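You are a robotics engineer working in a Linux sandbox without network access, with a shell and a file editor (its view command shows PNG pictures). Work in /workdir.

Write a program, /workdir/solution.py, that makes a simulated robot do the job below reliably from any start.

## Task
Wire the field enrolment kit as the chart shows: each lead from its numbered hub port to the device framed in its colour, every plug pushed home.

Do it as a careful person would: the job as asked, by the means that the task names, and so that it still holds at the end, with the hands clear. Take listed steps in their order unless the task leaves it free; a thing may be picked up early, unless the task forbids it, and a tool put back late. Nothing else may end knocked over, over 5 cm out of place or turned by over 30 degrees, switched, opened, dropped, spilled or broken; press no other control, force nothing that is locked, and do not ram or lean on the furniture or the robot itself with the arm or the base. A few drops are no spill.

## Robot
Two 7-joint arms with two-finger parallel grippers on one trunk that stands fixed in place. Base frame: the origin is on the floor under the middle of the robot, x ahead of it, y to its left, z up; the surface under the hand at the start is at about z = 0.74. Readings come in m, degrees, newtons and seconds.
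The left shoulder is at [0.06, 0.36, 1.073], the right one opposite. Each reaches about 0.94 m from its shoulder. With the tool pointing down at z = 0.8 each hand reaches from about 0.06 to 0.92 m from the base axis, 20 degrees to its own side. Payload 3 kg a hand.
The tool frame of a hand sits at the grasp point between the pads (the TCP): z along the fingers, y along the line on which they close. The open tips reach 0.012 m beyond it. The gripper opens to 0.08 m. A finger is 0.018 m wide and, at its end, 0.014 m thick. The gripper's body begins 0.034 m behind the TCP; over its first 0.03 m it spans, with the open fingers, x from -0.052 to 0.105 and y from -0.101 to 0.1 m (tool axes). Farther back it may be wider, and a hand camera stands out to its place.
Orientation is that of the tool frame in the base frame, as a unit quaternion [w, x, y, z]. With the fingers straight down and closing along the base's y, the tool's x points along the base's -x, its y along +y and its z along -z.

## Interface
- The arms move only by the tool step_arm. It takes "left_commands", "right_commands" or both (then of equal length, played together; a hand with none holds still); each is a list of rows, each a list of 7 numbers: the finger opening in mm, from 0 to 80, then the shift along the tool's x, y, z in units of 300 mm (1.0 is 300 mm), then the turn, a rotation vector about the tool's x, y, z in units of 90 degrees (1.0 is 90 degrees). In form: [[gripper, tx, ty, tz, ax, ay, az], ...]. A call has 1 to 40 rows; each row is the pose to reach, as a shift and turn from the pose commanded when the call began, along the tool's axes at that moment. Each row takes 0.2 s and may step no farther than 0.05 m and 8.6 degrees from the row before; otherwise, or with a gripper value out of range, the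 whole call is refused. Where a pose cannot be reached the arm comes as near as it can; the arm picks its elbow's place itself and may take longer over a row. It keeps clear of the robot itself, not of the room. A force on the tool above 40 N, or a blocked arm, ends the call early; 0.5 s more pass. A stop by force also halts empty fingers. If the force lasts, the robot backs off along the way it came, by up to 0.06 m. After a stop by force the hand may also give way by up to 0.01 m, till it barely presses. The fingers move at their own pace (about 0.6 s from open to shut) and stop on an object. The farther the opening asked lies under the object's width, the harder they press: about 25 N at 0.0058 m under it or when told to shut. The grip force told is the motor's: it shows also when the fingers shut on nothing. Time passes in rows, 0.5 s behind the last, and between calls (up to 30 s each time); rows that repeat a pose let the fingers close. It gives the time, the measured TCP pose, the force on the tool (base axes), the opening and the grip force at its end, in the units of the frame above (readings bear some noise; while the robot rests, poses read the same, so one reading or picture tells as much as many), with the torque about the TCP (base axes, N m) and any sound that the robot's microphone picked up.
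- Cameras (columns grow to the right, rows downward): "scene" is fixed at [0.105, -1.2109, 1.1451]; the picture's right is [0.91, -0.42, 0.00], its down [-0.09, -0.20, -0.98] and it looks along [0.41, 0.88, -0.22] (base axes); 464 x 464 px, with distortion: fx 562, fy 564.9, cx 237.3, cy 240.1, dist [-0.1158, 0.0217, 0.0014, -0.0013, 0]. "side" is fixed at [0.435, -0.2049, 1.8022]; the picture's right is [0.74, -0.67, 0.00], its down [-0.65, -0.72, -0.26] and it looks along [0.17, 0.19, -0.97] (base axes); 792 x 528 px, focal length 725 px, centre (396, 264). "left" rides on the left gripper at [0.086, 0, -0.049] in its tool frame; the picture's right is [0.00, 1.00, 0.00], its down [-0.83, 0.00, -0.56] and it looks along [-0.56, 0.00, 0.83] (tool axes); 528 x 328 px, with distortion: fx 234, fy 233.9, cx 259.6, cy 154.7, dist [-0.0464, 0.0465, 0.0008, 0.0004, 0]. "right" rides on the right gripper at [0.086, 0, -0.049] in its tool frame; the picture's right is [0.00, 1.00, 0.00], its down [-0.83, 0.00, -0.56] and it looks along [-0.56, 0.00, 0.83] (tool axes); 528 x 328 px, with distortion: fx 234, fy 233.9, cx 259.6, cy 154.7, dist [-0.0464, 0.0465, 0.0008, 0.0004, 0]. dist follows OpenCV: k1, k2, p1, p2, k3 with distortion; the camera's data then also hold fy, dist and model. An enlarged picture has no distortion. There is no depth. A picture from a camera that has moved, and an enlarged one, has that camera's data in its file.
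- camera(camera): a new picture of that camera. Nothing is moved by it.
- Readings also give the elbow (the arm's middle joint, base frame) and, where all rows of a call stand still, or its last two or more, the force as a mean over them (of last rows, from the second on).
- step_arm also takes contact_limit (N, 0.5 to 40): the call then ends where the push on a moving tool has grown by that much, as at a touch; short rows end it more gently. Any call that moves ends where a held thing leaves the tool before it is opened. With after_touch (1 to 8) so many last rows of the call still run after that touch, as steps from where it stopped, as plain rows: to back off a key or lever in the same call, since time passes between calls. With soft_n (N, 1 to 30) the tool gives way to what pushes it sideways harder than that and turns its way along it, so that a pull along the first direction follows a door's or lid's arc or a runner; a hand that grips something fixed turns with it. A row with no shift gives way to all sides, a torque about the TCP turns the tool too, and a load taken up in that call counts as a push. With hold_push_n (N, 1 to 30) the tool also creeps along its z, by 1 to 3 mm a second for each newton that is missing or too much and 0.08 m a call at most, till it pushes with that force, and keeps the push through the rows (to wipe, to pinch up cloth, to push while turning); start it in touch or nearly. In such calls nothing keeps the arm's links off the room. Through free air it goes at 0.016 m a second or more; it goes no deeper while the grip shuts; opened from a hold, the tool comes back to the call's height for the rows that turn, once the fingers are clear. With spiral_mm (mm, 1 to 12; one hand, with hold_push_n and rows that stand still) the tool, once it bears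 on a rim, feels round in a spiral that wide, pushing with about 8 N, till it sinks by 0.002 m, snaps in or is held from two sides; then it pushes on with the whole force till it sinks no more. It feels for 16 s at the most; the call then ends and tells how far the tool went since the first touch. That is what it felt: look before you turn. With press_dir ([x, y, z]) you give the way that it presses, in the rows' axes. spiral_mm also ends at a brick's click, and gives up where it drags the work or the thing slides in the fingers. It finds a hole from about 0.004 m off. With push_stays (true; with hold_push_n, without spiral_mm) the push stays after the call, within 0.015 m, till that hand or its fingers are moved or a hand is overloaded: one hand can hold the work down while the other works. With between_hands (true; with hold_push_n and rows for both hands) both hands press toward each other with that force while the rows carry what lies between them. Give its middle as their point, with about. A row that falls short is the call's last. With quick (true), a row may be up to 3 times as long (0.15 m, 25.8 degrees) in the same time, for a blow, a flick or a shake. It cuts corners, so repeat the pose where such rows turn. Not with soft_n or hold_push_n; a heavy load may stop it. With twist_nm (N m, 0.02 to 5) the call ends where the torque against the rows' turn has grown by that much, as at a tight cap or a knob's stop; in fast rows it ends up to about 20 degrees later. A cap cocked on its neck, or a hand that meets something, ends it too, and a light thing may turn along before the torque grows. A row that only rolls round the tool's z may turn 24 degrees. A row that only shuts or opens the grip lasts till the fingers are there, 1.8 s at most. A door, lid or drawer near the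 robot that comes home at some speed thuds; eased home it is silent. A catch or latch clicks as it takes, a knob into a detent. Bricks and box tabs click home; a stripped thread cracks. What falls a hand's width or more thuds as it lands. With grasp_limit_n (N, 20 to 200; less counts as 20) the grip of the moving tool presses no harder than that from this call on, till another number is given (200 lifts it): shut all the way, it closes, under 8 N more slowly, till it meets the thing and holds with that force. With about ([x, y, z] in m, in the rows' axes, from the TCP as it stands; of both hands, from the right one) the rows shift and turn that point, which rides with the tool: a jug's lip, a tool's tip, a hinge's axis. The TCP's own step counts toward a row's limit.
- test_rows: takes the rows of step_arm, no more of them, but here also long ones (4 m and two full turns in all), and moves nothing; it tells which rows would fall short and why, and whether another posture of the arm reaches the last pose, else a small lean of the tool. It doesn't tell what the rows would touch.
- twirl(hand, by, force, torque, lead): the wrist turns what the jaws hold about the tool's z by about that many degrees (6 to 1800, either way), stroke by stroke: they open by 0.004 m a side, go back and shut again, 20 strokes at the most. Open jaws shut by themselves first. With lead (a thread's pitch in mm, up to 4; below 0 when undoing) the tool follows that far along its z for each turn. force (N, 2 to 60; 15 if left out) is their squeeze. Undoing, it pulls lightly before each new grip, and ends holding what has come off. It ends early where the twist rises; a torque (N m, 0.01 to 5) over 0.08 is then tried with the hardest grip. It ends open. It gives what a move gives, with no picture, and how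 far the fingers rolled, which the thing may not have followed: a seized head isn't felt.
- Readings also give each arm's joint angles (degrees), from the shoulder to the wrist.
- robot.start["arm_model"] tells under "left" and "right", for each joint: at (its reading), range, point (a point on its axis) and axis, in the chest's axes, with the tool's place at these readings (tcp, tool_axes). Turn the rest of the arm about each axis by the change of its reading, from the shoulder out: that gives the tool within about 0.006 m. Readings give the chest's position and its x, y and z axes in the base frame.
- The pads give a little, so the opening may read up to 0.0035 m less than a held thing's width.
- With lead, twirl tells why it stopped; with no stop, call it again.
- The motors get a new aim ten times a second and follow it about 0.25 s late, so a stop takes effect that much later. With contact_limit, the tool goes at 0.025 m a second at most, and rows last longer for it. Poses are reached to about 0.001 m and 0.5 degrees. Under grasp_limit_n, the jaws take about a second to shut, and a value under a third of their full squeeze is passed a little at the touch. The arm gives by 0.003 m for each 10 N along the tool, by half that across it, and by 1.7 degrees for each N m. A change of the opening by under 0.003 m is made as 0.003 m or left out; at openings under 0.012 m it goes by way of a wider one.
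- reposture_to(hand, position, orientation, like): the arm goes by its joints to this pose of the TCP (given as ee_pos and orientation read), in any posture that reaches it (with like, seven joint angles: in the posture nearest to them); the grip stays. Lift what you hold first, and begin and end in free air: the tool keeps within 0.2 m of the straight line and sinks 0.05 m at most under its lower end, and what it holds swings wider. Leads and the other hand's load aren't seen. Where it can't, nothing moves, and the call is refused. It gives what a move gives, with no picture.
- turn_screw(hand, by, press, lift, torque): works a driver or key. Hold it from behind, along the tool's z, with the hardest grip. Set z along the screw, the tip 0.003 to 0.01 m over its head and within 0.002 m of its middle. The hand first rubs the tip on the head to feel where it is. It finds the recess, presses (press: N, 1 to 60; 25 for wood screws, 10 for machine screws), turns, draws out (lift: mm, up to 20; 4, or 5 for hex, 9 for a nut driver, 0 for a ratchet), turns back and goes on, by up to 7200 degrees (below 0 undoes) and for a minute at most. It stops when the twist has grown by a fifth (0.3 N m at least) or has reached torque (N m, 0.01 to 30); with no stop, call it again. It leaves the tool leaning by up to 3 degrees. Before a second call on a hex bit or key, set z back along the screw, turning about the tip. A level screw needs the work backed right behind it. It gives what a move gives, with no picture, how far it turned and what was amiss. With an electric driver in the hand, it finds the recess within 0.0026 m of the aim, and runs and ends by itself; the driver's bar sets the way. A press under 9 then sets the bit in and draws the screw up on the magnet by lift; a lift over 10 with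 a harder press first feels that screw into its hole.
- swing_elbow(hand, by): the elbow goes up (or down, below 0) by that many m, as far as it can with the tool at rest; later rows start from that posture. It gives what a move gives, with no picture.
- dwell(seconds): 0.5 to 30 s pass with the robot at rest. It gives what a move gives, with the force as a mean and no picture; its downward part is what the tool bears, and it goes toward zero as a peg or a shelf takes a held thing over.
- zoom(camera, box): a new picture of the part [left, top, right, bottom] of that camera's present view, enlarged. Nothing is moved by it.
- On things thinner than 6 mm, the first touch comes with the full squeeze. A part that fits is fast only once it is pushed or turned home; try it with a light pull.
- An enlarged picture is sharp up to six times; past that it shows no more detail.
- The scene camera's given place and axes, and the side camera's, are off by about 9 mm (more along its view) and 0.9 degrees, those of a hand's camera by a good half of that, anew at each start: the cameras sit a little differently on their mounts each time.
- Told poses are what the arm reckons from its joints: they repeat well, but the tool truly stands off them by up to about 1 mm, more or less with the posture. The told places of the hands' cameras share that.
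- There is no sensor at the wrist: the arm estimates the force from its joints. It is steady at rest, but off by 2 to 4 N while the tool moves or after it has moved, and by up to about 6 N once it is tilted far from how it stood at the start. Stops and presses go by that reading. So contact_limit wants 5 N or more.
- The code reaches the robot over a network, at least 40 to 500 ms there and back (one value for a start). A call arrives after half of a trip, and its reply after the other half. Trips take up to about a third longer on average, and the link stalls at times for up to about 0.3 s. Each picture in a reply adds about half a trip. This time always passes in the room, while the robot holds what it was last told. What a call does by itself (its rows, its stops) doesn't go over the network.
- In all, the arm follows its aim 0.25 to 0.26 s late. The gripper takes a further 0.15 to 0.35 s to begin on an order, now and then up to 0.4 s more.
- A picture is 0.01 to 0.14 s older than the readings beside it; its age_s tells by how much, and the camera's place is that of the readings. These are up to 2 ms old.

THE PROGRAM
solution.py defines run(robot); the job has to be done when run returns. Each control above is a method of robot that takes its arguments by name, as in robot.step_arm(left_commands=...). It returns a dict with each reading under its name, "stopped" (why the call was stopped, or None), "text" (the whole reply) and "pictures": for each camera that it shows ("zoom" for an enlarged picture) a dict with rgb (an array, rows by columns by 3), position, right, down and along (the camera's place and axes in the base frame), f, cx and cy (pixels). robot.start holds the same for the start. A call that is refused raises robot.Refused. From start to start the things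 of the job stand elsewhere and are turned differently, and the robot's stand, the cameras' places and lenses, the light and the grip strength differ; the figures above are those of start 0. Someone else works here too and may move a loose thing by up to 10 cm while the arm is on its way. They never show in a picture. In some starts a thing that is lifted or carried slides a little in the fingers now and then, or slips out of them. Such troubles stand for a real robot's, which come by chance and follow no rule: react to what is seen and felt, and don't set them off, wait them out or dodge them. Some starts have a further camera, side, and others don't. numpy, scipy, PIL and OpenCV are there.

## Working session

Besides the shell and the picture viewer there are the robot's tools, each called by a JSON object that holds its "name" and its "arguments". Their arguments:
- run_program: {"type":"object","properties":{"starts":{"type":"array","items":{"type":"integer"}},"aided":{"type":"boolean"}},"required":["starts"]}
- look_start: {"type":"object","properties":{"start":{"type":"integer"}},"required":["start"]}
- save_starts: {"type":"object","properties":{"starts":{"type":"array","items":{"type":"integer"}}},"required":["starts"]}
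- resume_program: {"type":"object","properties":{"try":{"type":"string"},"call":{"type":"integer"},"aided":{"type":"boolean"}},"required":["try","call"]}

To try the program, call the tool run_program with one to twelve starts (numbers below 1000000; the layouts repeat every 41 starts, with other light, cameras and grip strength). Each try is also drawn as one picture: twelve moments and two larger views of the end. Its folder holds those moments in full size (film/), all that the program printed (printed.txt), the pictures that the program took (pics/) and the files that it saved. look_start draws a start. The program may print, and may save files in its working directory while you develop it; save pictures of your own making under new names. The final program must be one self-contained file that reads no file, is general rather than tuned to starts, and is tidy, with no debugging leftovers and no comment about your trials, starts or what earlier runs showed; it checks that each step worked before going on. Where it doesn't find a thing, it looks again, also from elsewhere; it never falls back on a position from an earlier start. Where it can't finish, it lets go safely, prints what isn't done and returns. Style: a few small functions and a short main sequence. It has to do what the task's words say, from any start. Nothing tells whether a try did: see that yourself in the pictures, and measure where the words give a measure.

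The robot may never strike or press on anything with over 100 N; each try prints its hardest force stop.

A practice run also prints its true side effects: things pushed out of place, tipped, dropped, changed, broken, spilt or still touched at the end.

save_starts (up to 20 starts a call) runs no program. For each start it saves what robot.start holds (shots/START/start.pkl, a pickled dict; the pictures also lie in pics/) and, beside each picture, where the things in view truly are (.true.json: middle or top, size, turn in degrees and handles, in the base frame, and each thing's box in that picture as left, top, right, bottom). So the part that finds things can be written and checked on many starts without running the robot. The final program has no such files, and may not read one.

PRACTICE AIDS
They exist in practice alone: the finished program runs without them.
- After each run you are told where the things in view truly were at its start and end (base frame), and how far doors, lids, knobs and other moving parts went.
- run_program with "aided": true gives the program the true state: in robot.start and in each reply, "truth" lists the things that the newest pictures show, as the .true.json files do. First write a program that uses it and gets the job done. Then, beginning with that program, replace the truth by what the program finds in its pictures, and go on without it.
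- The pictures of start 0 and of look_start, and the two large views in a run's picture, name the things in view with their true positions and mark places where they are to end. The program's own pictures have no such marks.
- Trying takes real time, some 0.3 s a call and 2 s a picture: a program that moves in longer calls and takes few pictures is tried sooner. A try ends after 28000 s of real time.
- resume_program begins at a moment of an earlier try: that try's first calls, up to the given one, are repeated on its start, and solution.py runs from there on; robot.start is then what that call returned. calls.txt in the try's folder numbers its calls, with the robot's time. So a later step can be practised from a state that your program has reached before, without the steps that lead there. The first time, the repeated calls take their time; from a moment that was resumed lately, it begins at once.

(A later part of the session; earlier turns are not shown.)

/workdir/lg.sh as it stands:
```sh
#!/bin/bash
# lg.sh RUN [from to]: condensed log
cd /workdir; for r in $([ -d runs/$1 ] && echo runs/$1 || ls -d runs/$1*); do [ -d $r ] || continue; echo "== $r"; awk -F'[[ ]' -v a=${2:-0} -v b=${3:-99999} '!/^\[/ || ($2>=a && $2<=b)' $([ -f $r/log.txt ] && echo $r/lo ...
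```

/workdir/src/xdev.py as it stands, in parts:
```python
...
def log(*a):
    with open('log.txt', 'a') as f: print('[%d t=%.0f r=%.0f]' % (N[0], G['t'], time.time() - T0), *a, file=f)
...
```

```bash
cd /workdir && cat > t_op.py <<'E'
import glob,re,sys,collections
D=collections.defaultdict(list)
for f in sorted(glob.glob('runs/%s*/log.txt'%sys.argv[1])):
    col=None;op=None
    for l in open(f):
        m=re.search(r'handle (\w+)',l)
        if m: col=m[1]
        m=re.search(r'look_closely -> .* b(-?\d+) s(-?\d+)',l)
        if m: b,s=int(m[1]),int(m[2])
        m=re.search(r'op ([\d.]+)',l)
        if m: op=float(m[1])
        if 'pick ->' in l and col:
            k='cord' if b>15 else 'side' if s%180==0 else 'end' if abs(s)==90 else 'skew'
            D[k,col if k=='side' else ''].append('%.1f%s'%(op,'!' if 'MISS' in l else ''))
for k in sorted(D): print(k,sorted(collections.Counter(D[k]).items(),key=lambda a:float(a[0].strip('!'))))
E
python3 t_op.py 025; python3 sm.py 025_start6; python3 sm.py 025_start37 | cut -c1-110
```

```text
('cord', '') [('0.0!', 2), ('2.0!', 1), ('2.2', 1), ('2.3', 1), ('2.7', 1), ('2.8', 1), ('2.9', 2), ('3.0', 1), ('3.2', 1), ('9.5!', 1), ('10.3!', 1), ('10.4!', 1), ('19.4!', 1), ('25.5!', 1)]
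('end', '') [('0.0!', 4), ('11.0!', 1), ('28.5', 9), ('28.5!', 1), ('28.6', 10), ('28.7', 14), ('28.8', 1), ('28.9', 36)]
('side', 'blu') [('12.5', 10), ('13.9', 3), ('14.0', 3), ('14.1', 5), ('14.2', 5), ('14.3', 5), ('14.4', 3)]
('side', 'gre') [('15.8', 2), ('15.9', 1), ('16.0', 4), ('16.1', 3), ('16.2', 4), ('16.3', 9), ('16.4', 2)]
('side', 'ora') [('10.6', 1), ('11.0', 1), ('15.8', 2), ('15.9', 2), ('16.0', 3), ('16.1', 4), ('16.2', 7), ('16.3', 9), ('16.4', 3), ('16.5', 3), ('17.7', 1), ('18.2!', 5), ('18.5!', 1), ('18.6!', 1), ('18.7!', 1), ('18.8!', 3), ('19.1!', 1), ('19.2!', 4), ('22.3!', 1)]
('side', 'pur') [('11.9!', 13), ('18.8', 1), ('18.9', 2), ('19.0', 12), ('19.1', 3), ('19.2', 8), ('19.3', 4), ('19.4', 15), ('19.5', 1), ('19.8', 1), ('20.0', 1), ('20.9!', 1), ('21.3!', 1), ('25.2!', 1)]
('side', 'red') [('10.9', 4), ('11.0', 10), ('11.1', 5), ('11.2', 11), ('11.3', 3), ('11.4', 4)]
('side', 'whi') [('15.8', 2), ('15.9', 1), ('16.0', 4), ('16.1', 3), ('16.2', 8), ('16.3', 7), ('16.4', 1)]
('side', 'yel') [('10.3', 1), ('10.5', 1), ('11.0', 2), ('15.8', 2), ('15.9', 2), ('16.0', 5), ('16.1', 4), ('16.2', 7), ('16.3', 10), ('16.4', 2)]
('skew', '') [('12.5', 2), ('14.0', 1), ('14.4', 1), ('16.0', 1), ('16.2', 1), ('16.3', 1), ('16.4', 2), ('16.5', 1), ('19.4', 2), ('28.9', 1), ('30.8', 1)]
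== runs/025_start6 35 attempts; real 1787 s
   38 red(-191 169 88) dev l b6 s0 c-0.01 ASIDE lay FORCE
   53 blu(-90 -272 -89) dev r b0 s90 c1.42 ASIDE lay
   79 whi(-47 331 91) hub l b0 s-90 c0.88  lay
   107 whi(-117 326 96) hub l b6 s0 c-0.01  h1.8/-5 h2.5/-5 FORCE IN
   152 yel(-20 165 89) hub l b0 s-90 c0.98  lay
   178 yel(-154 167 90) hub r b6 s0 c-0.03  h1.0/-1 IN
   213 blu(-91 153 85) hub r b0 s-90 c1.12  lay
   229 blu(-162 151 93) hub r b6 s0 c0.04  h0.5/0 IN
   251 ora(-122 -274 -89) hub r b6 s0 c0.12  h0.5/0 IN
   273 red(-217 -158 90) hub r b6 s0 c-0.01  h1.0/-1 IN
   296 gre(-270 -140 91) hub r b6 s0 c0.16  h0.5/0 IN
   318 pur(-250 244 93) hub r b6 s0 c0.24  h0.5/2 IN
   342 yel(-63 -421 -80) dev r b0 s90 c0.88  lay
   356 yel(-170 -413 -87) dev r b6 s0 c-0.02  h0.0/2 IN
   376 ora(-96 376 34) dev l b10 s0 c0.06  h0.8/-1 IN
   395 whi(-17 -306 -47) dev r b48 s35 c1.78  lay
   409 whi(-89 -308 -33) dev r b6 s0 c-0.04  h0.3/0 IN
   430 gre(-169 385 67) dev l b6 s0 c-0.03  h0.3/-1 IN
   450 blu(-134 -447 -57) dev r b6 s0 c-0.03  h0.3/0 IN
   471 red(-223 408 71) dev l b10 s0 c0.07  h0.5/0 IN
   492 pur(-258 -320 -95) dev r b10 s0 c0.21  MISS
   504 pur(-259 -318 -99) dev r b9 s0 c0.26  MISS
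   520 pur(-259 -320 -95) dev r b10 s0 c0.55  MISS
   532 pur(-260 -320 -96) dev r b9 s0 c0.60  MISS
   548 pur(-259 -319 -98) dev r b6 s0 c0.89  MISS
   560 pur(-259 -319 -99) dev r b10 s0 c0.90  MISS
   574 pur(-259 -319 -98) dev r b9 s0 c0.95  MISS
   590 pur(-259 -319 -97) dev l b6 s0 c0.96  MISS
   606 pur(-260 -320 -97) dev r b7 s0 c0.99  MISS
   618 pur(-261 -319 -99) dev l b7 s0 c1.06  lay
   638 pur(-226 -314 -77) dev l b7 s0 c1.07  MISS
   652 pur(-227 -314 -77) dev l b10 s0 c1.08  MISS
   666 pur(-227 -315 -78) dev r b0 s90 c1.14  lay
   680 pur(-215 -372 -97) dev r b3 s180 c1.19  MISS
   692 pur(-215 -372 -97) dev r b-9 s180 c1.22  reach MISS
== runs/025_start37 70 attempts; real 5031 s
   36 red(-176 194 90) dev r b6 s0 c0.24 ASIDE lay
   52 blu(-109 -197 -93) dev r b6 s0 c0.08 ASIDE lay
   68 pur(-292 -232 -98) dev l b6 s0 c0.95 ASIDE reach lay
   88 pur(-181 -225 -71) dev r b10 s0 c0.36 ASIDE lay
   105 pur(-170 -206 -56) dev r b10 s0 c0.67 ASIDE lay
   121 ora(-22 -174 -79) hub l b0 s90 c0.88  lay
   137 ora(-188 -210 -85) hub l b6 s0 c0.07  h0.8/-1 IN
   159 whi(-76 203 69) hub r b0 s-90 c0.92  lay
   177 whi(-158 344 50) hub r b6 s0 c-0.03  h-0.5/0 IN
   202 blu(-154 152 91) hub r b6 s0 c0.34  h0.8/-1 IN
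   223 yel(-156 263 84) hub r b6 s0 c0.04  h0.0/0 IN
   245 red(-225 -153 -91) hub l b6 s0 c0.11  h-0.2/0 IN
   269 pur(-213 296 96) hub r b6 s0 c-0.01  h0.5/2 IN
   290 gre(-220 100 137) dev r b6 s0 c0.27 ASIDE lay
   306 gre(-192 -271 -85) hub l b6 s0 c-0.01  h0.3/0 IN
   327 whi(-68 -173 -71) dev l b0 s90 c0.90 ASIDE lay
   345 yel(-152 -354 -85) dev r b6 s0 c0.17  h-0.2/-1 IN
   367 ora(-123 280 64) dev r b10 s0 c0.06  h0.5/0 IN
   390 whi(-238 -202 -136) dev l b7 s0 c0.23  h1.0/-1 h0.5/0 IN
   419 gre(-193 169 86) dev r b10 s0 c0.08  h0.0/0 IN
   446 blu(-138 -390 -90) dev r b7 s0 c0.13  lay(side) rolled1.0
   466 blu(-193 -497 -95) dev r b7 s0 c0.12  lay(side) rolled-1.0 reach
   483 blu(-251 -482 -117) dev r b7 s0 c0.49  NOLOOK
   487 blu(-251 -481 -118) dev r b7 s0 c0.84  NOLOOK
   491 blu(-251 -482 -117) dev r b9 s0 c1.21  NOLOOK
   495 blu(-251 -482 -117) dev r b3 s180 c1.26  lay(side) rolled1.0
   514 red(-200 352 63) dev r b7 s0 c0.09  h0.0/1 IN
   538 pur(-111 -209 -71) dev r b10 s0 c1.63  reach MISS FORCE FORCE
   562 yel(-60 -224 54) dev l b0 s-90 c1.27  MISS
   576 yel(-65 -218 59) dev r b0 s-90 c0.89  lay
   590 yel(-158 -207 41) dev l b6 s0 c-0.01  h0.5/8 FAIL lay
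   612 yel(-164 -238 12) dev l b7 s0 c0.08  h-1.2/-8 h-0.5/2 FAIL lay reach
   647 yel(-193 -211 0) dev l b10 s0 c0.08  h1.0/5 h-2.7/4 IN
   674 pur(-102 -202 -73) dev r b6 s0 c1.18  lay FORCE FORCE FORCE
   691 pur(-107 -245 -82) dev r b6 s0 c1.31  lay
   707 pur(-188 -260 -100) dev l b7 s0 c1.05  lay reach
   737 pur(-179 -336 -102) dev r b10 s0 c1.06  FAIL lay
   754 pur(-128 -429 -73) dev r b7 s0 c0.99  lay
   770 blu(-203 -491 -101) dev r b6 s0 c0.39  lay(side) rolled-1.0 reach
   787 yel(-29 -182 -112) dev l b0 s90 c2.01  NOLOOK
   795 yel(-30 -182 -109) dev r b0 s90 c1.77  NOLOOK
   801 yel(-29 -181 70) dev l b0 s-90 c3.18  NOLOOK
   809 yel(-29 -181 69) dev r b0 s-90 c3.03  NOLOOK
   815 yel(-29 -180 69) dev l b0 s-90 c3.30  NOLOOK
   823 yel(-29 -180 70) dev r b0 s-90 c3.07  NOLOOK
   829 blu(-244 -483 -117) dev r b10 s0 c0.48  lay(side) rolled1.0
   846 blu(-190 -505 -95) dev r b6 s0 c0.73  lay(side) rolled-1.0 reach
   863 blu(-243 -484 -118) dev r b10 s0 c0.83  lay(side) rolled1.0
   880 blu(-195 -504 -98) dev r b6 s0 c1.08  lay(side) rolled-1.0 reach
   897 blu(-251 -481 -121) dev r b3 s180 c1.26  NOLOOK
   901 pur(-122 -413 -61) dev r b9 s0 c1.16  lay reach
   917 pur(-175 -249 -115) dev l b7 s0 c1.05  lay
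   935 pur(-139 -360 -81) dev l b10 s0 c1.06  MISS
   949 pur(-139 -361 -79) dev l b9 s0 c1.20  lay
   965 pur(-156 -397 -66) dev r b3 s180 c1.20  lay
   979 pur(-128 -362 -71) dev r b3 s0 c1.21  MISS
   991 blu(-251 -481 -119) dev r b-9 s180 c1.28  NOLOOK
   995 blu(-251 -481 -119) dev r b0 s-155 c1.41  lay
   1013 blu(-217 -499 -108) dev r b10 s0 c1.19  lay(side) rolled1.0
   1030 blu(-160 -513 -93) dev r b3 s0 c1.23  lay(side) rolled-1.0 reach
   1047 blu(-231 -494 -113) dev r b6 s0 c1.46  reach lay
   1063 blu(-232 -495 -107) dev r b6 s0 c1.46  lay
   1077 pur(-129 -371 -69) dev r b-9 s180 c2.13  lay
   1109 pur(-162 -309 -98) dev r b10 s0 c2.23  h-0.5/5 IN
   1147 yel(-46 -203 95) dev l b0 s-90 c3.22  MISS
   1174 yel(-49 -204 81) dev r b0 s-90 c2.88  lay
   1205 yel(-160 -188 -121) dev l b9 s0 c0.23  lay(side) reach rolled1.0 SLIP
   1235 yel(-82 301 55) dev l b0 s-25 c1.30  lay(side) rolled-1.0 reach
   1269 yel(-136 375 78) dev r b7 s0 c0.09  lay(side) reach rolled1.0
   1306 yel(-208 -286 116) dev r b7 s0 c0.09  NOLOOK
```

```bash
cd /workdir && cat ends.py; W=220 ./lg.sh 025_start14 | grep -E "survey|handle|free_spot|>" | grep -v "look_closely\|pick ->\|see_held\|plug_in" | head -50
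```

```text
"last survey of each start of a batch"
import sys
from dv import *
num=lambda f:int(f.split('/')[-1][1:].split('_')[0].split('.')[0])
r=.001/float(sys.argv[1]); xs=np.arange(.04,-.34,-r); ys=np.arange(.56,-.56,-r); P=S.mesh(xs,ys,.0055); ims=[]
items=[]
for a in sys.argv[2:]:
    run,_,n=a.partition(':'); items+=[(x,n) for x in (glob.glob('runs/'+run) or sorted(glob.glob('runs/%s*'%run)))]
for run,n in items:
    ss=sorted(map(num,glob.glob(run+'/s[0-9]*.pkl')))
    if not ss: continue
    n=max(k for k in ss if k<=int(n)) if n else ss[-1]; prev=max([k for k in ss if k<n],default=-1)
    im=np.zeros(P.shape,np.float32); best=np.full(P.shape[:2],9.)
    for p in [p for p in sorted(glob.glob(run+'/p*_survey.pkl'),key=num) if prev<num(p)<=n][:2]:
        v=V(p); t=v.sample(P); d=np.where(t.sum(2)>0,np.linalg.norm(P-v.origin,axis=-1),9); m=d<best; im[m]=t[m]; best=np.minimum(best,d)
    im=u8(im*min(1.6,150/np.median(im[...,1])))
    for p in pickle.load(open(run+'/s%03d.pkl'%n,'rb'))['plugs']:
        p=S.Plug(*p); q=lambda a:(int((.56-a[1])/r),int((.04-a[0])/r)); a,b=S.along(p,0,0),S.along(p,.03,0)
        cv2.line(im,q(a),q(b),(0,0,0),1); cv2.circle(im,q(a),2,(0,0,0),-1)
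    cv2.putText(im,run[5:]+':%d'%n,(3,14),0,.5,(0,255,255),1); ims.append(im)
sheet(ims,2)
[11 21] calibrate -> ('left', True, array([ 0.7346, -0.0498, 0.7393, 0.0051]), array([-0.0049, -0.0013, 0.0039, 0.152 , -0.3706, 0.2319]))
[22 42] calibrate -> ('right', True, array([ 0.7337, -0.0499, 0.739 , -0.0001]), array([ 0.0012, -0.0031, -0.0036, -0.4318, 0.3759, 0.1164]))
[24 47] read_chart -> ['red', 'orange', 'white', 'green', 'yellow', 'purple', 'blue']
[30 61] find_devices -> {'white': -277.6, 'yellow': -197.8, 'orange': 197.0, 'blue': -357.4, 'red': 359.9, 'green': 278.0, 'purple': -437.2}
[34 69] survey -> 14: yel(-16 170 77 0.79) whi(-40 270 78 0.88) blu(-117 366 105 0.96) ora(-120 278 92 1.00) red(-186 272 90 0.92) pur(-229 196 90 1.00) gre(-268 226 92 0.99) blu(-32 -169 -74 0.91) whi(-50 -274 -87 0.92)
[34 69] hub_order -> ('yellow', 'white', 'blue', 'orange', 'red', 'purple', 'green')
[38 77] survey -> 14: yel(-20 167 74 0.79) ora(-107 -267 -93 0.89)
[38 77] handle red(-186 271 90 0.97) device l (-185.7 265 14.8 90 14 0) b6 s0 c-0.01 ASIDE
[44 91] free_spot -> ('(-190 384 14.9 90 14 0)', False)
[52 129] survey -> 14: red(-193 390 91 0.96) red(-185 -153 -88 0.87)
[52 129] handle blu(-33 -171 -75 0.90) device r (-41.4 -173.4 22.5 15 25 0) b0 s90 c0.87 ASIDE
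[58 144] free_spot -> ('(-153.2 -392.2 23.2 15 25.1 0)', False)
[66 215] survey -> 14: blu(-97 145 89 0.94) ora(-122 270 83 1.00) ora(-109 -273 -87 0.90) blu(-143 -392 -79 0.93)
[66 215] handle yel(-19 169 73 0.78) hub l (-31.9 173.3 17.7 -17 32 0) b0 s-90 c1.08 
[73 235] free_spot -> ('(-191.1 103.2 19.6 38 30.1 0)', False)
[81 306] survey -> 14: whi(-40 280 77 0.89) yel(-90 127 16 0.83) blu(-114 149 90 0.84) red(-193 380 91 0.96) whi(-50 -264 -86 0.93) yel(-95 -316 -87 0.79) ora(-109 -268 -90 0.86) red(-186 -161 98 0.75) ^yel8
[81 306] handle yel(-90 127 16 0.83) hub r (-92.6 126.2 17.8 16 14 0) b3 s0 c1.23 
[88 325] free_spot -> ('(-226 270 15.8 -9 29.9 0)', False)
[99 415] survey -> 14: blu(-116 157 88 0.97) ora(-122 274 85 1.00) yel(-226 272 7 1.00) yel(-103 -184 -63 0.95) ora(-117 -267 -86 0.91) blu(-144 -386 -88 0.96)
[99 415] handle yel(-103 -184 -63 0.95) device r (-105.4 -178.7 17.8 -63 14 0) b6 s0 c0.27 ASIDE
[105 431] free_spot -> ('(-183.7 -309.7 18.7 -63 14.1 0)', False)
[113 504] survey -> 14: blu(-113 144 72 0.96) gre(-244 165 100 1.00) yel(-251 210 74 0.92) blu(-144 -380 -75 0.97) yel(-181 -318 -84 0.85) red(-201 -161 -96 0.92) gre(-257 -372 -80 0.96)
[113 504] handle yel(-251 210 74 0.92) hub r (-261.1 212.8 19.7 -16 32 0) b0 s-90 c1.57 
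[120 521] free_spot -> ('(-172.8 227.8 20.1 -16 32 0)', False)
[131 567] survey -> 14: yel(-165 220 64 0.98)
[131 567] handle yel(-165 220 64 0.98) hub r (-167.6 214.6 17.8 64 14 0) b6 s0 c0.04 
[146 619] > heard: snap
[153 629] survey -> 13: blu(-114 116 82 0.89) blu(-150 -425 -71 0.94) yel(-182 -422 -93 0.95) red(-202 -163 80 0.78)
[153 630] handle whi(-40 281 80 0.87) hub l (-48.4 282.1 20.5 -10 25 0) b0 s-90 c0.87 
[159 639] free_spot -> ('(-171.4 301.5 20.8 -10 24.9 0)', False)
[167 667] survey -> 13: whi(-160 310 101 0.89) whi(-51 -221 -84 0.88) red(-201 -163 -95 0.91)
[167 667] handle whi(-160 310 101 0.89) hub r (-158.9 304.4 14.8 101 14 0) b6 s0 c-0.00 
[181 718] > heard: snap
[189 732] survey -> 12: whi(-20 -310 -92 0.85)
[189 733] handle blu(-114 115 82 0.93) hub r (-115.2 108.6 17.8 82 14 0) b6 s0 c0.15 
[205 786] > heard: snap
[212 796] survey -> 11: red(-191 375 92 0.95) whi(-8 -346 -75 0.74) blu(-141 -472 -60 0.92) yel(-184 -466 -82 0.94) red(-214 -167 -84 0.96)
[212 796] handle ora(-118 -266 -90 0.92) hub r (-118 -260 14.8 -90 14 0) b6 s0 c-0.01 
[226 856] > heard: snap
[234 871] survey -> 10: ora(-133 331 106 0.97) whi(-18 -331 -65 0.94) blu(-169 -379 -80 0.97) yel(-184 -398 -88 0.98)
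[234 871] handle red(-214 -167 -84 0.93) hub l (-214.3 -161.1 17.8 -84 14 0) b6 s0 c0.16 
[248 932] > heard: snap
[255 941] survey -> 9: red(-185 455 -91 0.75)
[255 942] handle pur(-229 196 90 1.00) hub r (-229 196.3 18.9 65 30 0) b0 s-25 c1.42 
[262 956] free_spot -> ('(-181 195 19.7 65 30 0)', False)
[283 1005] survey -> 8: pur(-182 194 66 1.00) red(-184 455 91 0.97) pur(-223 -344 -87 1.00)
[283 1005] handle pur(-182 194 66 1.00) hub r (-184.8 188.5 14.8 66 14 0) b6 s0 c-0.03 
[291 1028] > heard: thud, thud
[297 1045] > heard: snap
[316 1077] survey -> 6: pur(-222 -363 -44 1.00)
```

```bash
cd /workdir && python3 ends.py 0.8 025_start14:34 025_start14:81 025_start14:99 025_start14:113 025_start14:255 025_start14:283; W=200 ./lg.sh 025_start14 255 292 | cut -c1-200
```

```text
== runs/025_start14
[255 941] survey -> 9: red(-185 455 -91 0.75)
[255 942] handle pur(-229 196 90 1.00) hub r (-229 196.3 18.9 65 30 0) b0 s-25 c1.42 
[258 947] look_closely -> r (-228.7 197 18.9 65 30 0) b0 s-25 c1.36
[261 951] r to (-228.7 197 18.9 65 30 0) at (-229.1 197.3 19 64.7 29.9 -0) F [-2. -1. 1.] op 38.4 
[262 956] r to (-228.8 197.1 18.9) at (-229 197.4 19.7 64.7 30 -0.1) F [-2. -0. 3.] op 19.4 
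[262 956] pick -> ok
[262 956] lay_down pur(-229 196 90 1.00)
[262 956] free_spot -> ('(-181 195 19.7 65 30 0)', False)
[263 967] r to (-181 195 49.7 65 30 0) at (-180.6 194.7 49.6 65.2 29.9 -0.1) F [-2. 2. 0.] op 19.4 
[264 972] r to (-180.8 194.9 19.7) at (-180.5 195 19.7 65.2 29.9 -0.1) F [-1. -0. 1.] op 19.4 
[283 1005] survey -> 8: pur(-182 194 66 1.00) red(-184 455 91 0.97) pur(-223 -344 -87 1.00)
[283 1005] handle pur(-182 194 66 1.00) hub r (-184.8 188.5 14.8 66 14 0) b6 s0 c-0.03 
[286 1011] look_closely -> r (-185.1 186.9 14.8 66 14 0) b6 s0 c-0.03
[289 1015] r to (-185.1 186.9 14.8 66 14 0) at (-185.4 187.2 15.1 65.9 14 -0) F [-2. 1. 1.] op 25 
[290 1016] r to (-185.2 187 14.9) at (-185.4 187.1 15.1 65.9 14 -0) F [-2. 1. 1.] op 19.4 
[290 1016] pick -> ok
[290 1016] plug_in ('purple', 'hub')
[291 1028] > heard: thud, thud
[292 1030] see_held -> lift 0.5 tilt 2
```

View /workdir/v/m.png

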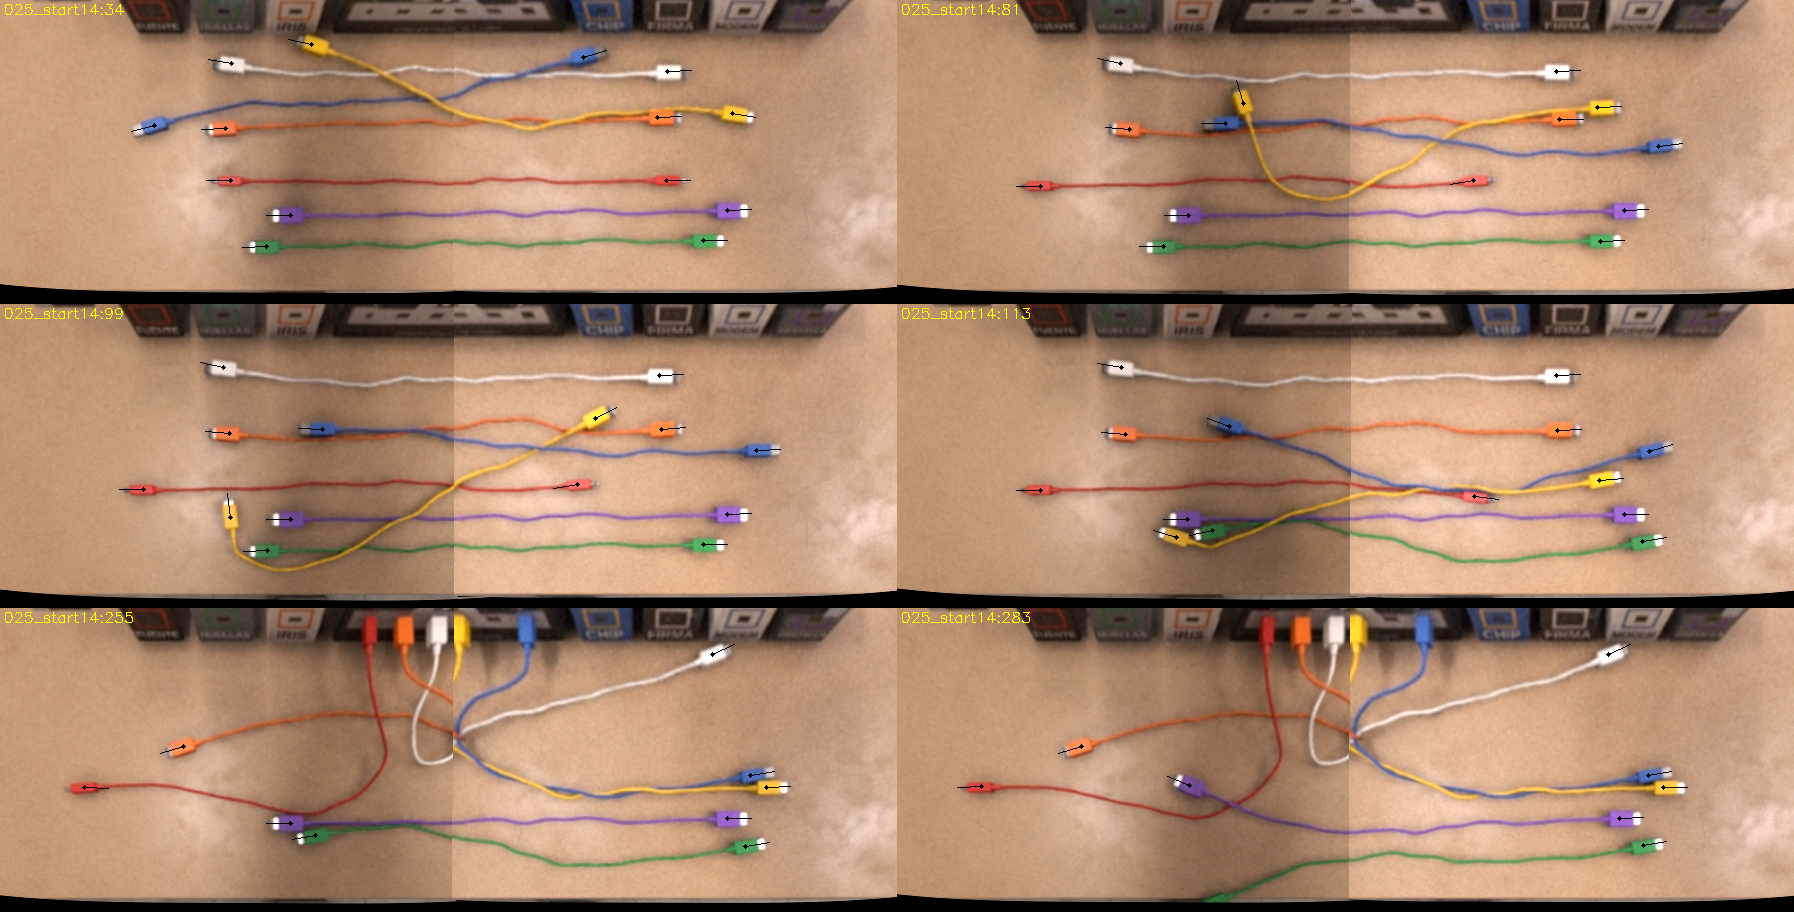

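```bash
cd /workdir && python3 ends.py 0.8 025_start19:34 025_start19:93 025_start19:120 025_start19:539 025_start19:597 025_start19:728; W=170 ./lg.sh 025_start19 76 135 | grep -v "look_closely\|pick ->" | head -50
```

```text
== runs/025_start19
[76 214] survey -> 13: whi(-15 -256 -94 0.72) ora(-36 -161 99 0.73) red(-191 -192 -86 0.96)
[76 214] handle ora(-36 -161 99 0.73) hub r (-44.4 -162 20.5 9 25 0) b0 s-90 c2.09 
[82 229] r to (-44.7 -162.3 20.5 9 25 0) at (-44.3 -162.6 21.5 9.2 24.9 -0) F [0. 0. 2.] op 37.7 
[83 237] r to (-44.5 -162.5 20.9) at (-44.5 -162.5 21.1 9.2 24.9 0.1) F [-1. -0. 2.] op 28.9 
[83 237] lay_down ora(-36 -161 99 0.73)
[83 237] free_spot -> ('(-226.6 -88.7 21.1 189 24.9 0)', False)
[84 302] r to (-226.6 -88.7 51.1 189 24.9 0) at (-227.1 -88.8 50.9 188.6 24.8 0.1) F [ 2. 0. -1.] op 29.1 
[85 318] r to (-226.8 -88.7 21.1) at (-225.7 -88 24.9 189.2 24.8 -0) F [3. 0. 1.] op 29.1 STOP
[89 337] unwind right J[-24,63,72,124,-48,66,-110] J[0,-22,0,142,0,61,0]
[93 344] survey -> 13: ora(-67 293 88 1.00) whi(-38 -195 -23 0.96) ora(-219 -95 66 0.95) ^ora11
[93 344] handle ora(-219 -95 66 0.95) hub r (-221.8 -100.1 17.8 66 14 0) b6 s0 c0.38 
[99 356] r to (-221.2 -101.3 17.8 69 14 0) at (-221.2 -101.1 18.4 69.2 14 0.1) F [1. 1. 2.] op 21.8 
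[100 365] r to (-221.2 -101.2 18.1) at (-221.2 -101.1 18.6 69 14 0) F [1. 1. 2.] op 16.4 
[100 365] plug_in ('orange', 'hub')
[102 384] see_held -> lift -0.7 tilt -2
[104 392] r to (-21 76 54.6 0 14 0) at (-25.6 76.4 54.3 0 14 0.1) F [-0. -2. -1.] op 16.4 STOP
[105 395] r to (-20.7) at (-25.4 76.4 54.4 0.1 13.6 -0.1) F [-11. -5. 2.] op 16.4 
[106 396] r to (-19.3) at (-24 75.8 54.2 -0.1 13.7 -0.1) F [-10. -5. 2.] op 16.4 
[107 398] r to (-16.7) at (-23.9 75.9 54.3 -0.1 13.6 -0.2) F [-16. -8. 4.] op 16.4 
[108 399] r to (-15.4) at (-23.9 76 54.3 -0.1 13.4 -0.2) F [-19. -8. 4.] op 16.4 
[109 401] r to (-14.5) at (-23.8 76.1 54.4 -0.1 13.3 -0.2) F [-22. -9. 5.] op 16.4 
[110 402] r to (-13.8) at (-23.5 76.5 54.4 -0.3 13.2 -0.3) F [-25. -10. 5.] op 16.4 
[112 408] see_held -> lift -2 tilt 6
[112 408] plug_in -> False
[112 408] lay_down ora(-219 -95 66 0.95)
[112 408] free_spot -> ('(-120 -94.5 22.2 66 8 0)', False)
[113 449] r to (-120 -94.5 52.2 66 8 0) at (-119.7 -94 53.3 65.9 8.1 -0.1) F [ 1. -0. -2.] op 16.4 
[114 456] r to (-119.9 -94.3 22.2) at (-120.3 -94.4 21.9 65.9 8 -0.1) F [ 1. -0. 0.] op 16.4 
[120 467] survey -> 13: ora(-61 327 90 1.00) whi(-37 -197 -9 0.91) ora(-121 -99 69 0.95) red(-192 -193 91 0.77) ^ora9
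[120 467] handle ora(-121 -99 69 0.95) hub l (-123.2 -104.6 14.8 69 14 0) b6 s0 c-0.00 
[126 477] l to (-123.4 -98.3 14.8 70 14 0) at (-124 -98.4 15.2 70.2 14 0.3) F [-0. -2. 2.] op 22.1 
[127 481] l to (-123.6 -98.3 15) at (-123.9 -98.2 14.8 70.1 14.3 -0.1) F [-1. -2. 2.] op 19.2 
[134 496] unwind left J[63,-49,-92,122,-54,68,-3] J[0,-22,0,142,0,61,0]
```

View /workdir/v/m.png

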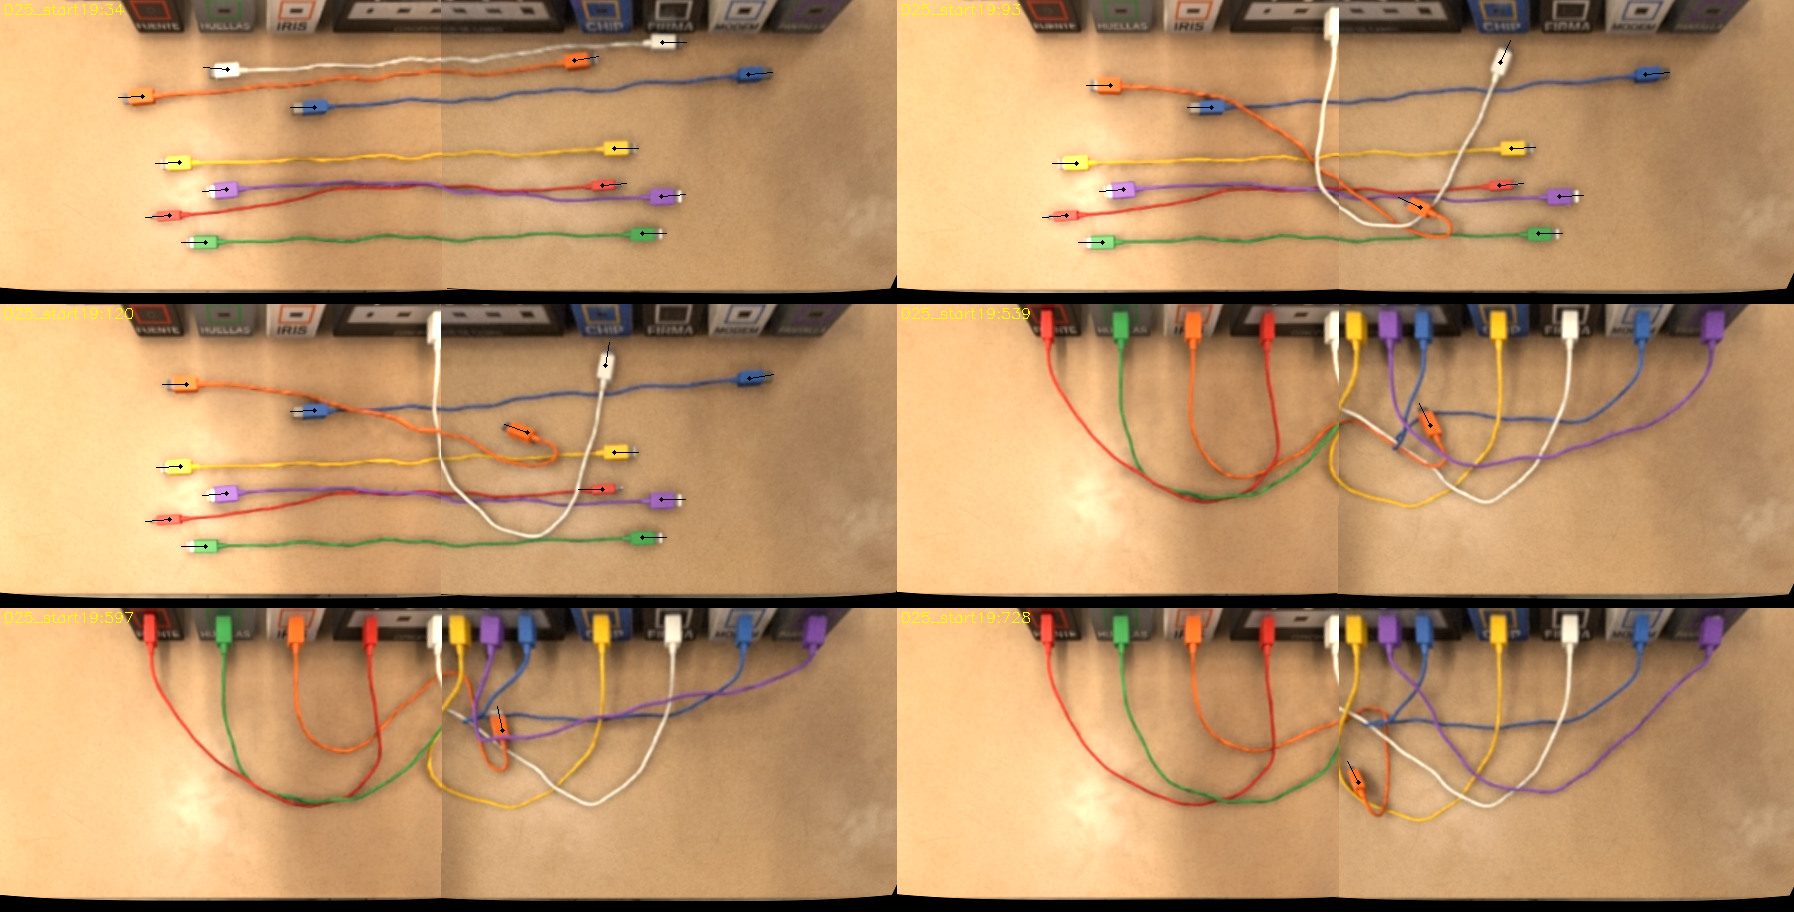

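```bash
cd /workdir && python3 ends.py 0.8 025_start7:62 025_start7:117 025_start7:212 025_start7:435 025_start7:661 025_start7:718; W=170 ./lg.sh 025_start7 661 682 | grep -v "pick ->" | head -50; W=170 ./lg.sh 025_start7 0 62 | grep -v "pick ->" | cut -c1-150
```

```text
== runs/025_start7
[661 2661] survey -> 2: ^red8
[661 2661] handle red(-172 77 64 0.76) device l (-175.5 70.6 18.6 64 23 0) b7 s0 c1.20 
[663 2664] look_closely -> l (-200.4 22.3 14.3 -116.8 14 0) b60 s180 c1.46
[667 2676] > left hand out of reach, approached as far as the arm can: row 5 (row 5: joint 7 at its end (1 is at the shoulder); short by 0.001 m and 3 degrees)
[667 2676] l to (-200.4 22.3 14.3 -116.8 14 0) at (-201.8 22.4 23.9 63.5 14.1 0.1) F [-0. 1. -2.] op 9.5 
[668 2678] > left hand out of reach, approached as far as the arm can: row 1 (row 1: joint 7 at its end (1 is at the shoulder); short by 0.023 m and 0 degrees)
[669 2680] > left hand out of reach, approached as far as the arm can: row 1 (row 1: joint 7 at its end (1 is at the shoulder); short by 0.025 m and 0 degrees)
[670 2680] > left hand out of reach, approached as far as the arm can: row 1 (row 1: joint 7 at its end (1 is at the shoulder); short by 0.032 m and 0 degrees)
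[671 2685] > stopped (left hand): the force on the tool passed its limit at 49 N (the readings are from after the stop); the commanded pose is now the measured one
[671 2685] unwind left J[-39,63,70,131,-89,70,-209] J[-34,54,63,131,-81,68,-186]
[672 2693] > stopped in row 5 (left hand): the force on the tool passed its limit at 58 N (the readings are from after the stop); the commanded pose is now the mea
[672 2693] l to (-165 250 280 0 -15 0) at (-200.5 55.2 121.1 84.6 18.4 -2.6) F [ 14. -8. -14.] op 80.2 STOP
[673 2698] > left hand out of reach, approached as far as the arm can: row 3 (row 3: joint 7 at its end (1 is at the shoulder); short by 0.014 m and 2 degrees)
[673 2698] > heard: pop
[677 2704] > left hand out of reach, approached as far as the arm can: row 2 (row 2: joint 7 at its end (1 is at the shoulder); short by 0.01 m and 8 degrees)
[678 2706] unwind left J[-66,73,95,142,-86,93,-209] J[0,-22,0,142,0,60,0]
[680 2709] survey -> 3: whi(-54 19 -26 0.90) red(-136 99 27 0.85) pur(-197 -434 -70 0.99) ^whi9
[680 2709] handle whi(-54 19 -26 0.90) hub r (-59.7 22 17.8 -26 14 0) b6 s0 c0.18 
== runs/025_start7
[11 21] calibrate -> ('left', True, array([0.6837, 0.0998, 0.7393, 0.0047]), array([ 0.0097, -0.0073, -0.0045, -0.7278, 0.4916, -0.0787]))
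[22 40] calibrate -> ('right', True, array([0.6847, 0.1009, 0.7396, 0.004 ]), array([ 0.0058, -0.0036, 0.0045, -0.6761, 0.1736, 0.2144]))
[24 43] read_chart -> ['red', 'orange', 'white', 'green', 'yellow', 'purple', 'blue']
[30 59] find_devices -> {'white': -277.7, 'blue': -357.6, 'yellow': -197.9, 'orange': 197.4, 'red': 360.0, 'green': 278.3, 'purple': -437.4}
[41 81] unwind right J[71,-18,-108,126,-22,50,-24] J[0,-22,0,142,0,60,0]
[47 93] survey -> 14: yel(-33 327 91 0.93) blu(-41 171 -108 0.66) whi(-83 349 92 0.95) ora(-93 282 88 1.00) red(-171 177 93 0.98) gre(-228 346 97 1.00
[47 93] hub_order -> ('blue', 'white', 'orange', 'red', 'yellow', 'purple', 'green')
[62 122] survey -> 14: 
[62 122] handle red(-171 177 94 1.00) device l (-171 171.1 14.8 94 14 0) b6 s0 c-0.01 ASIDE
```

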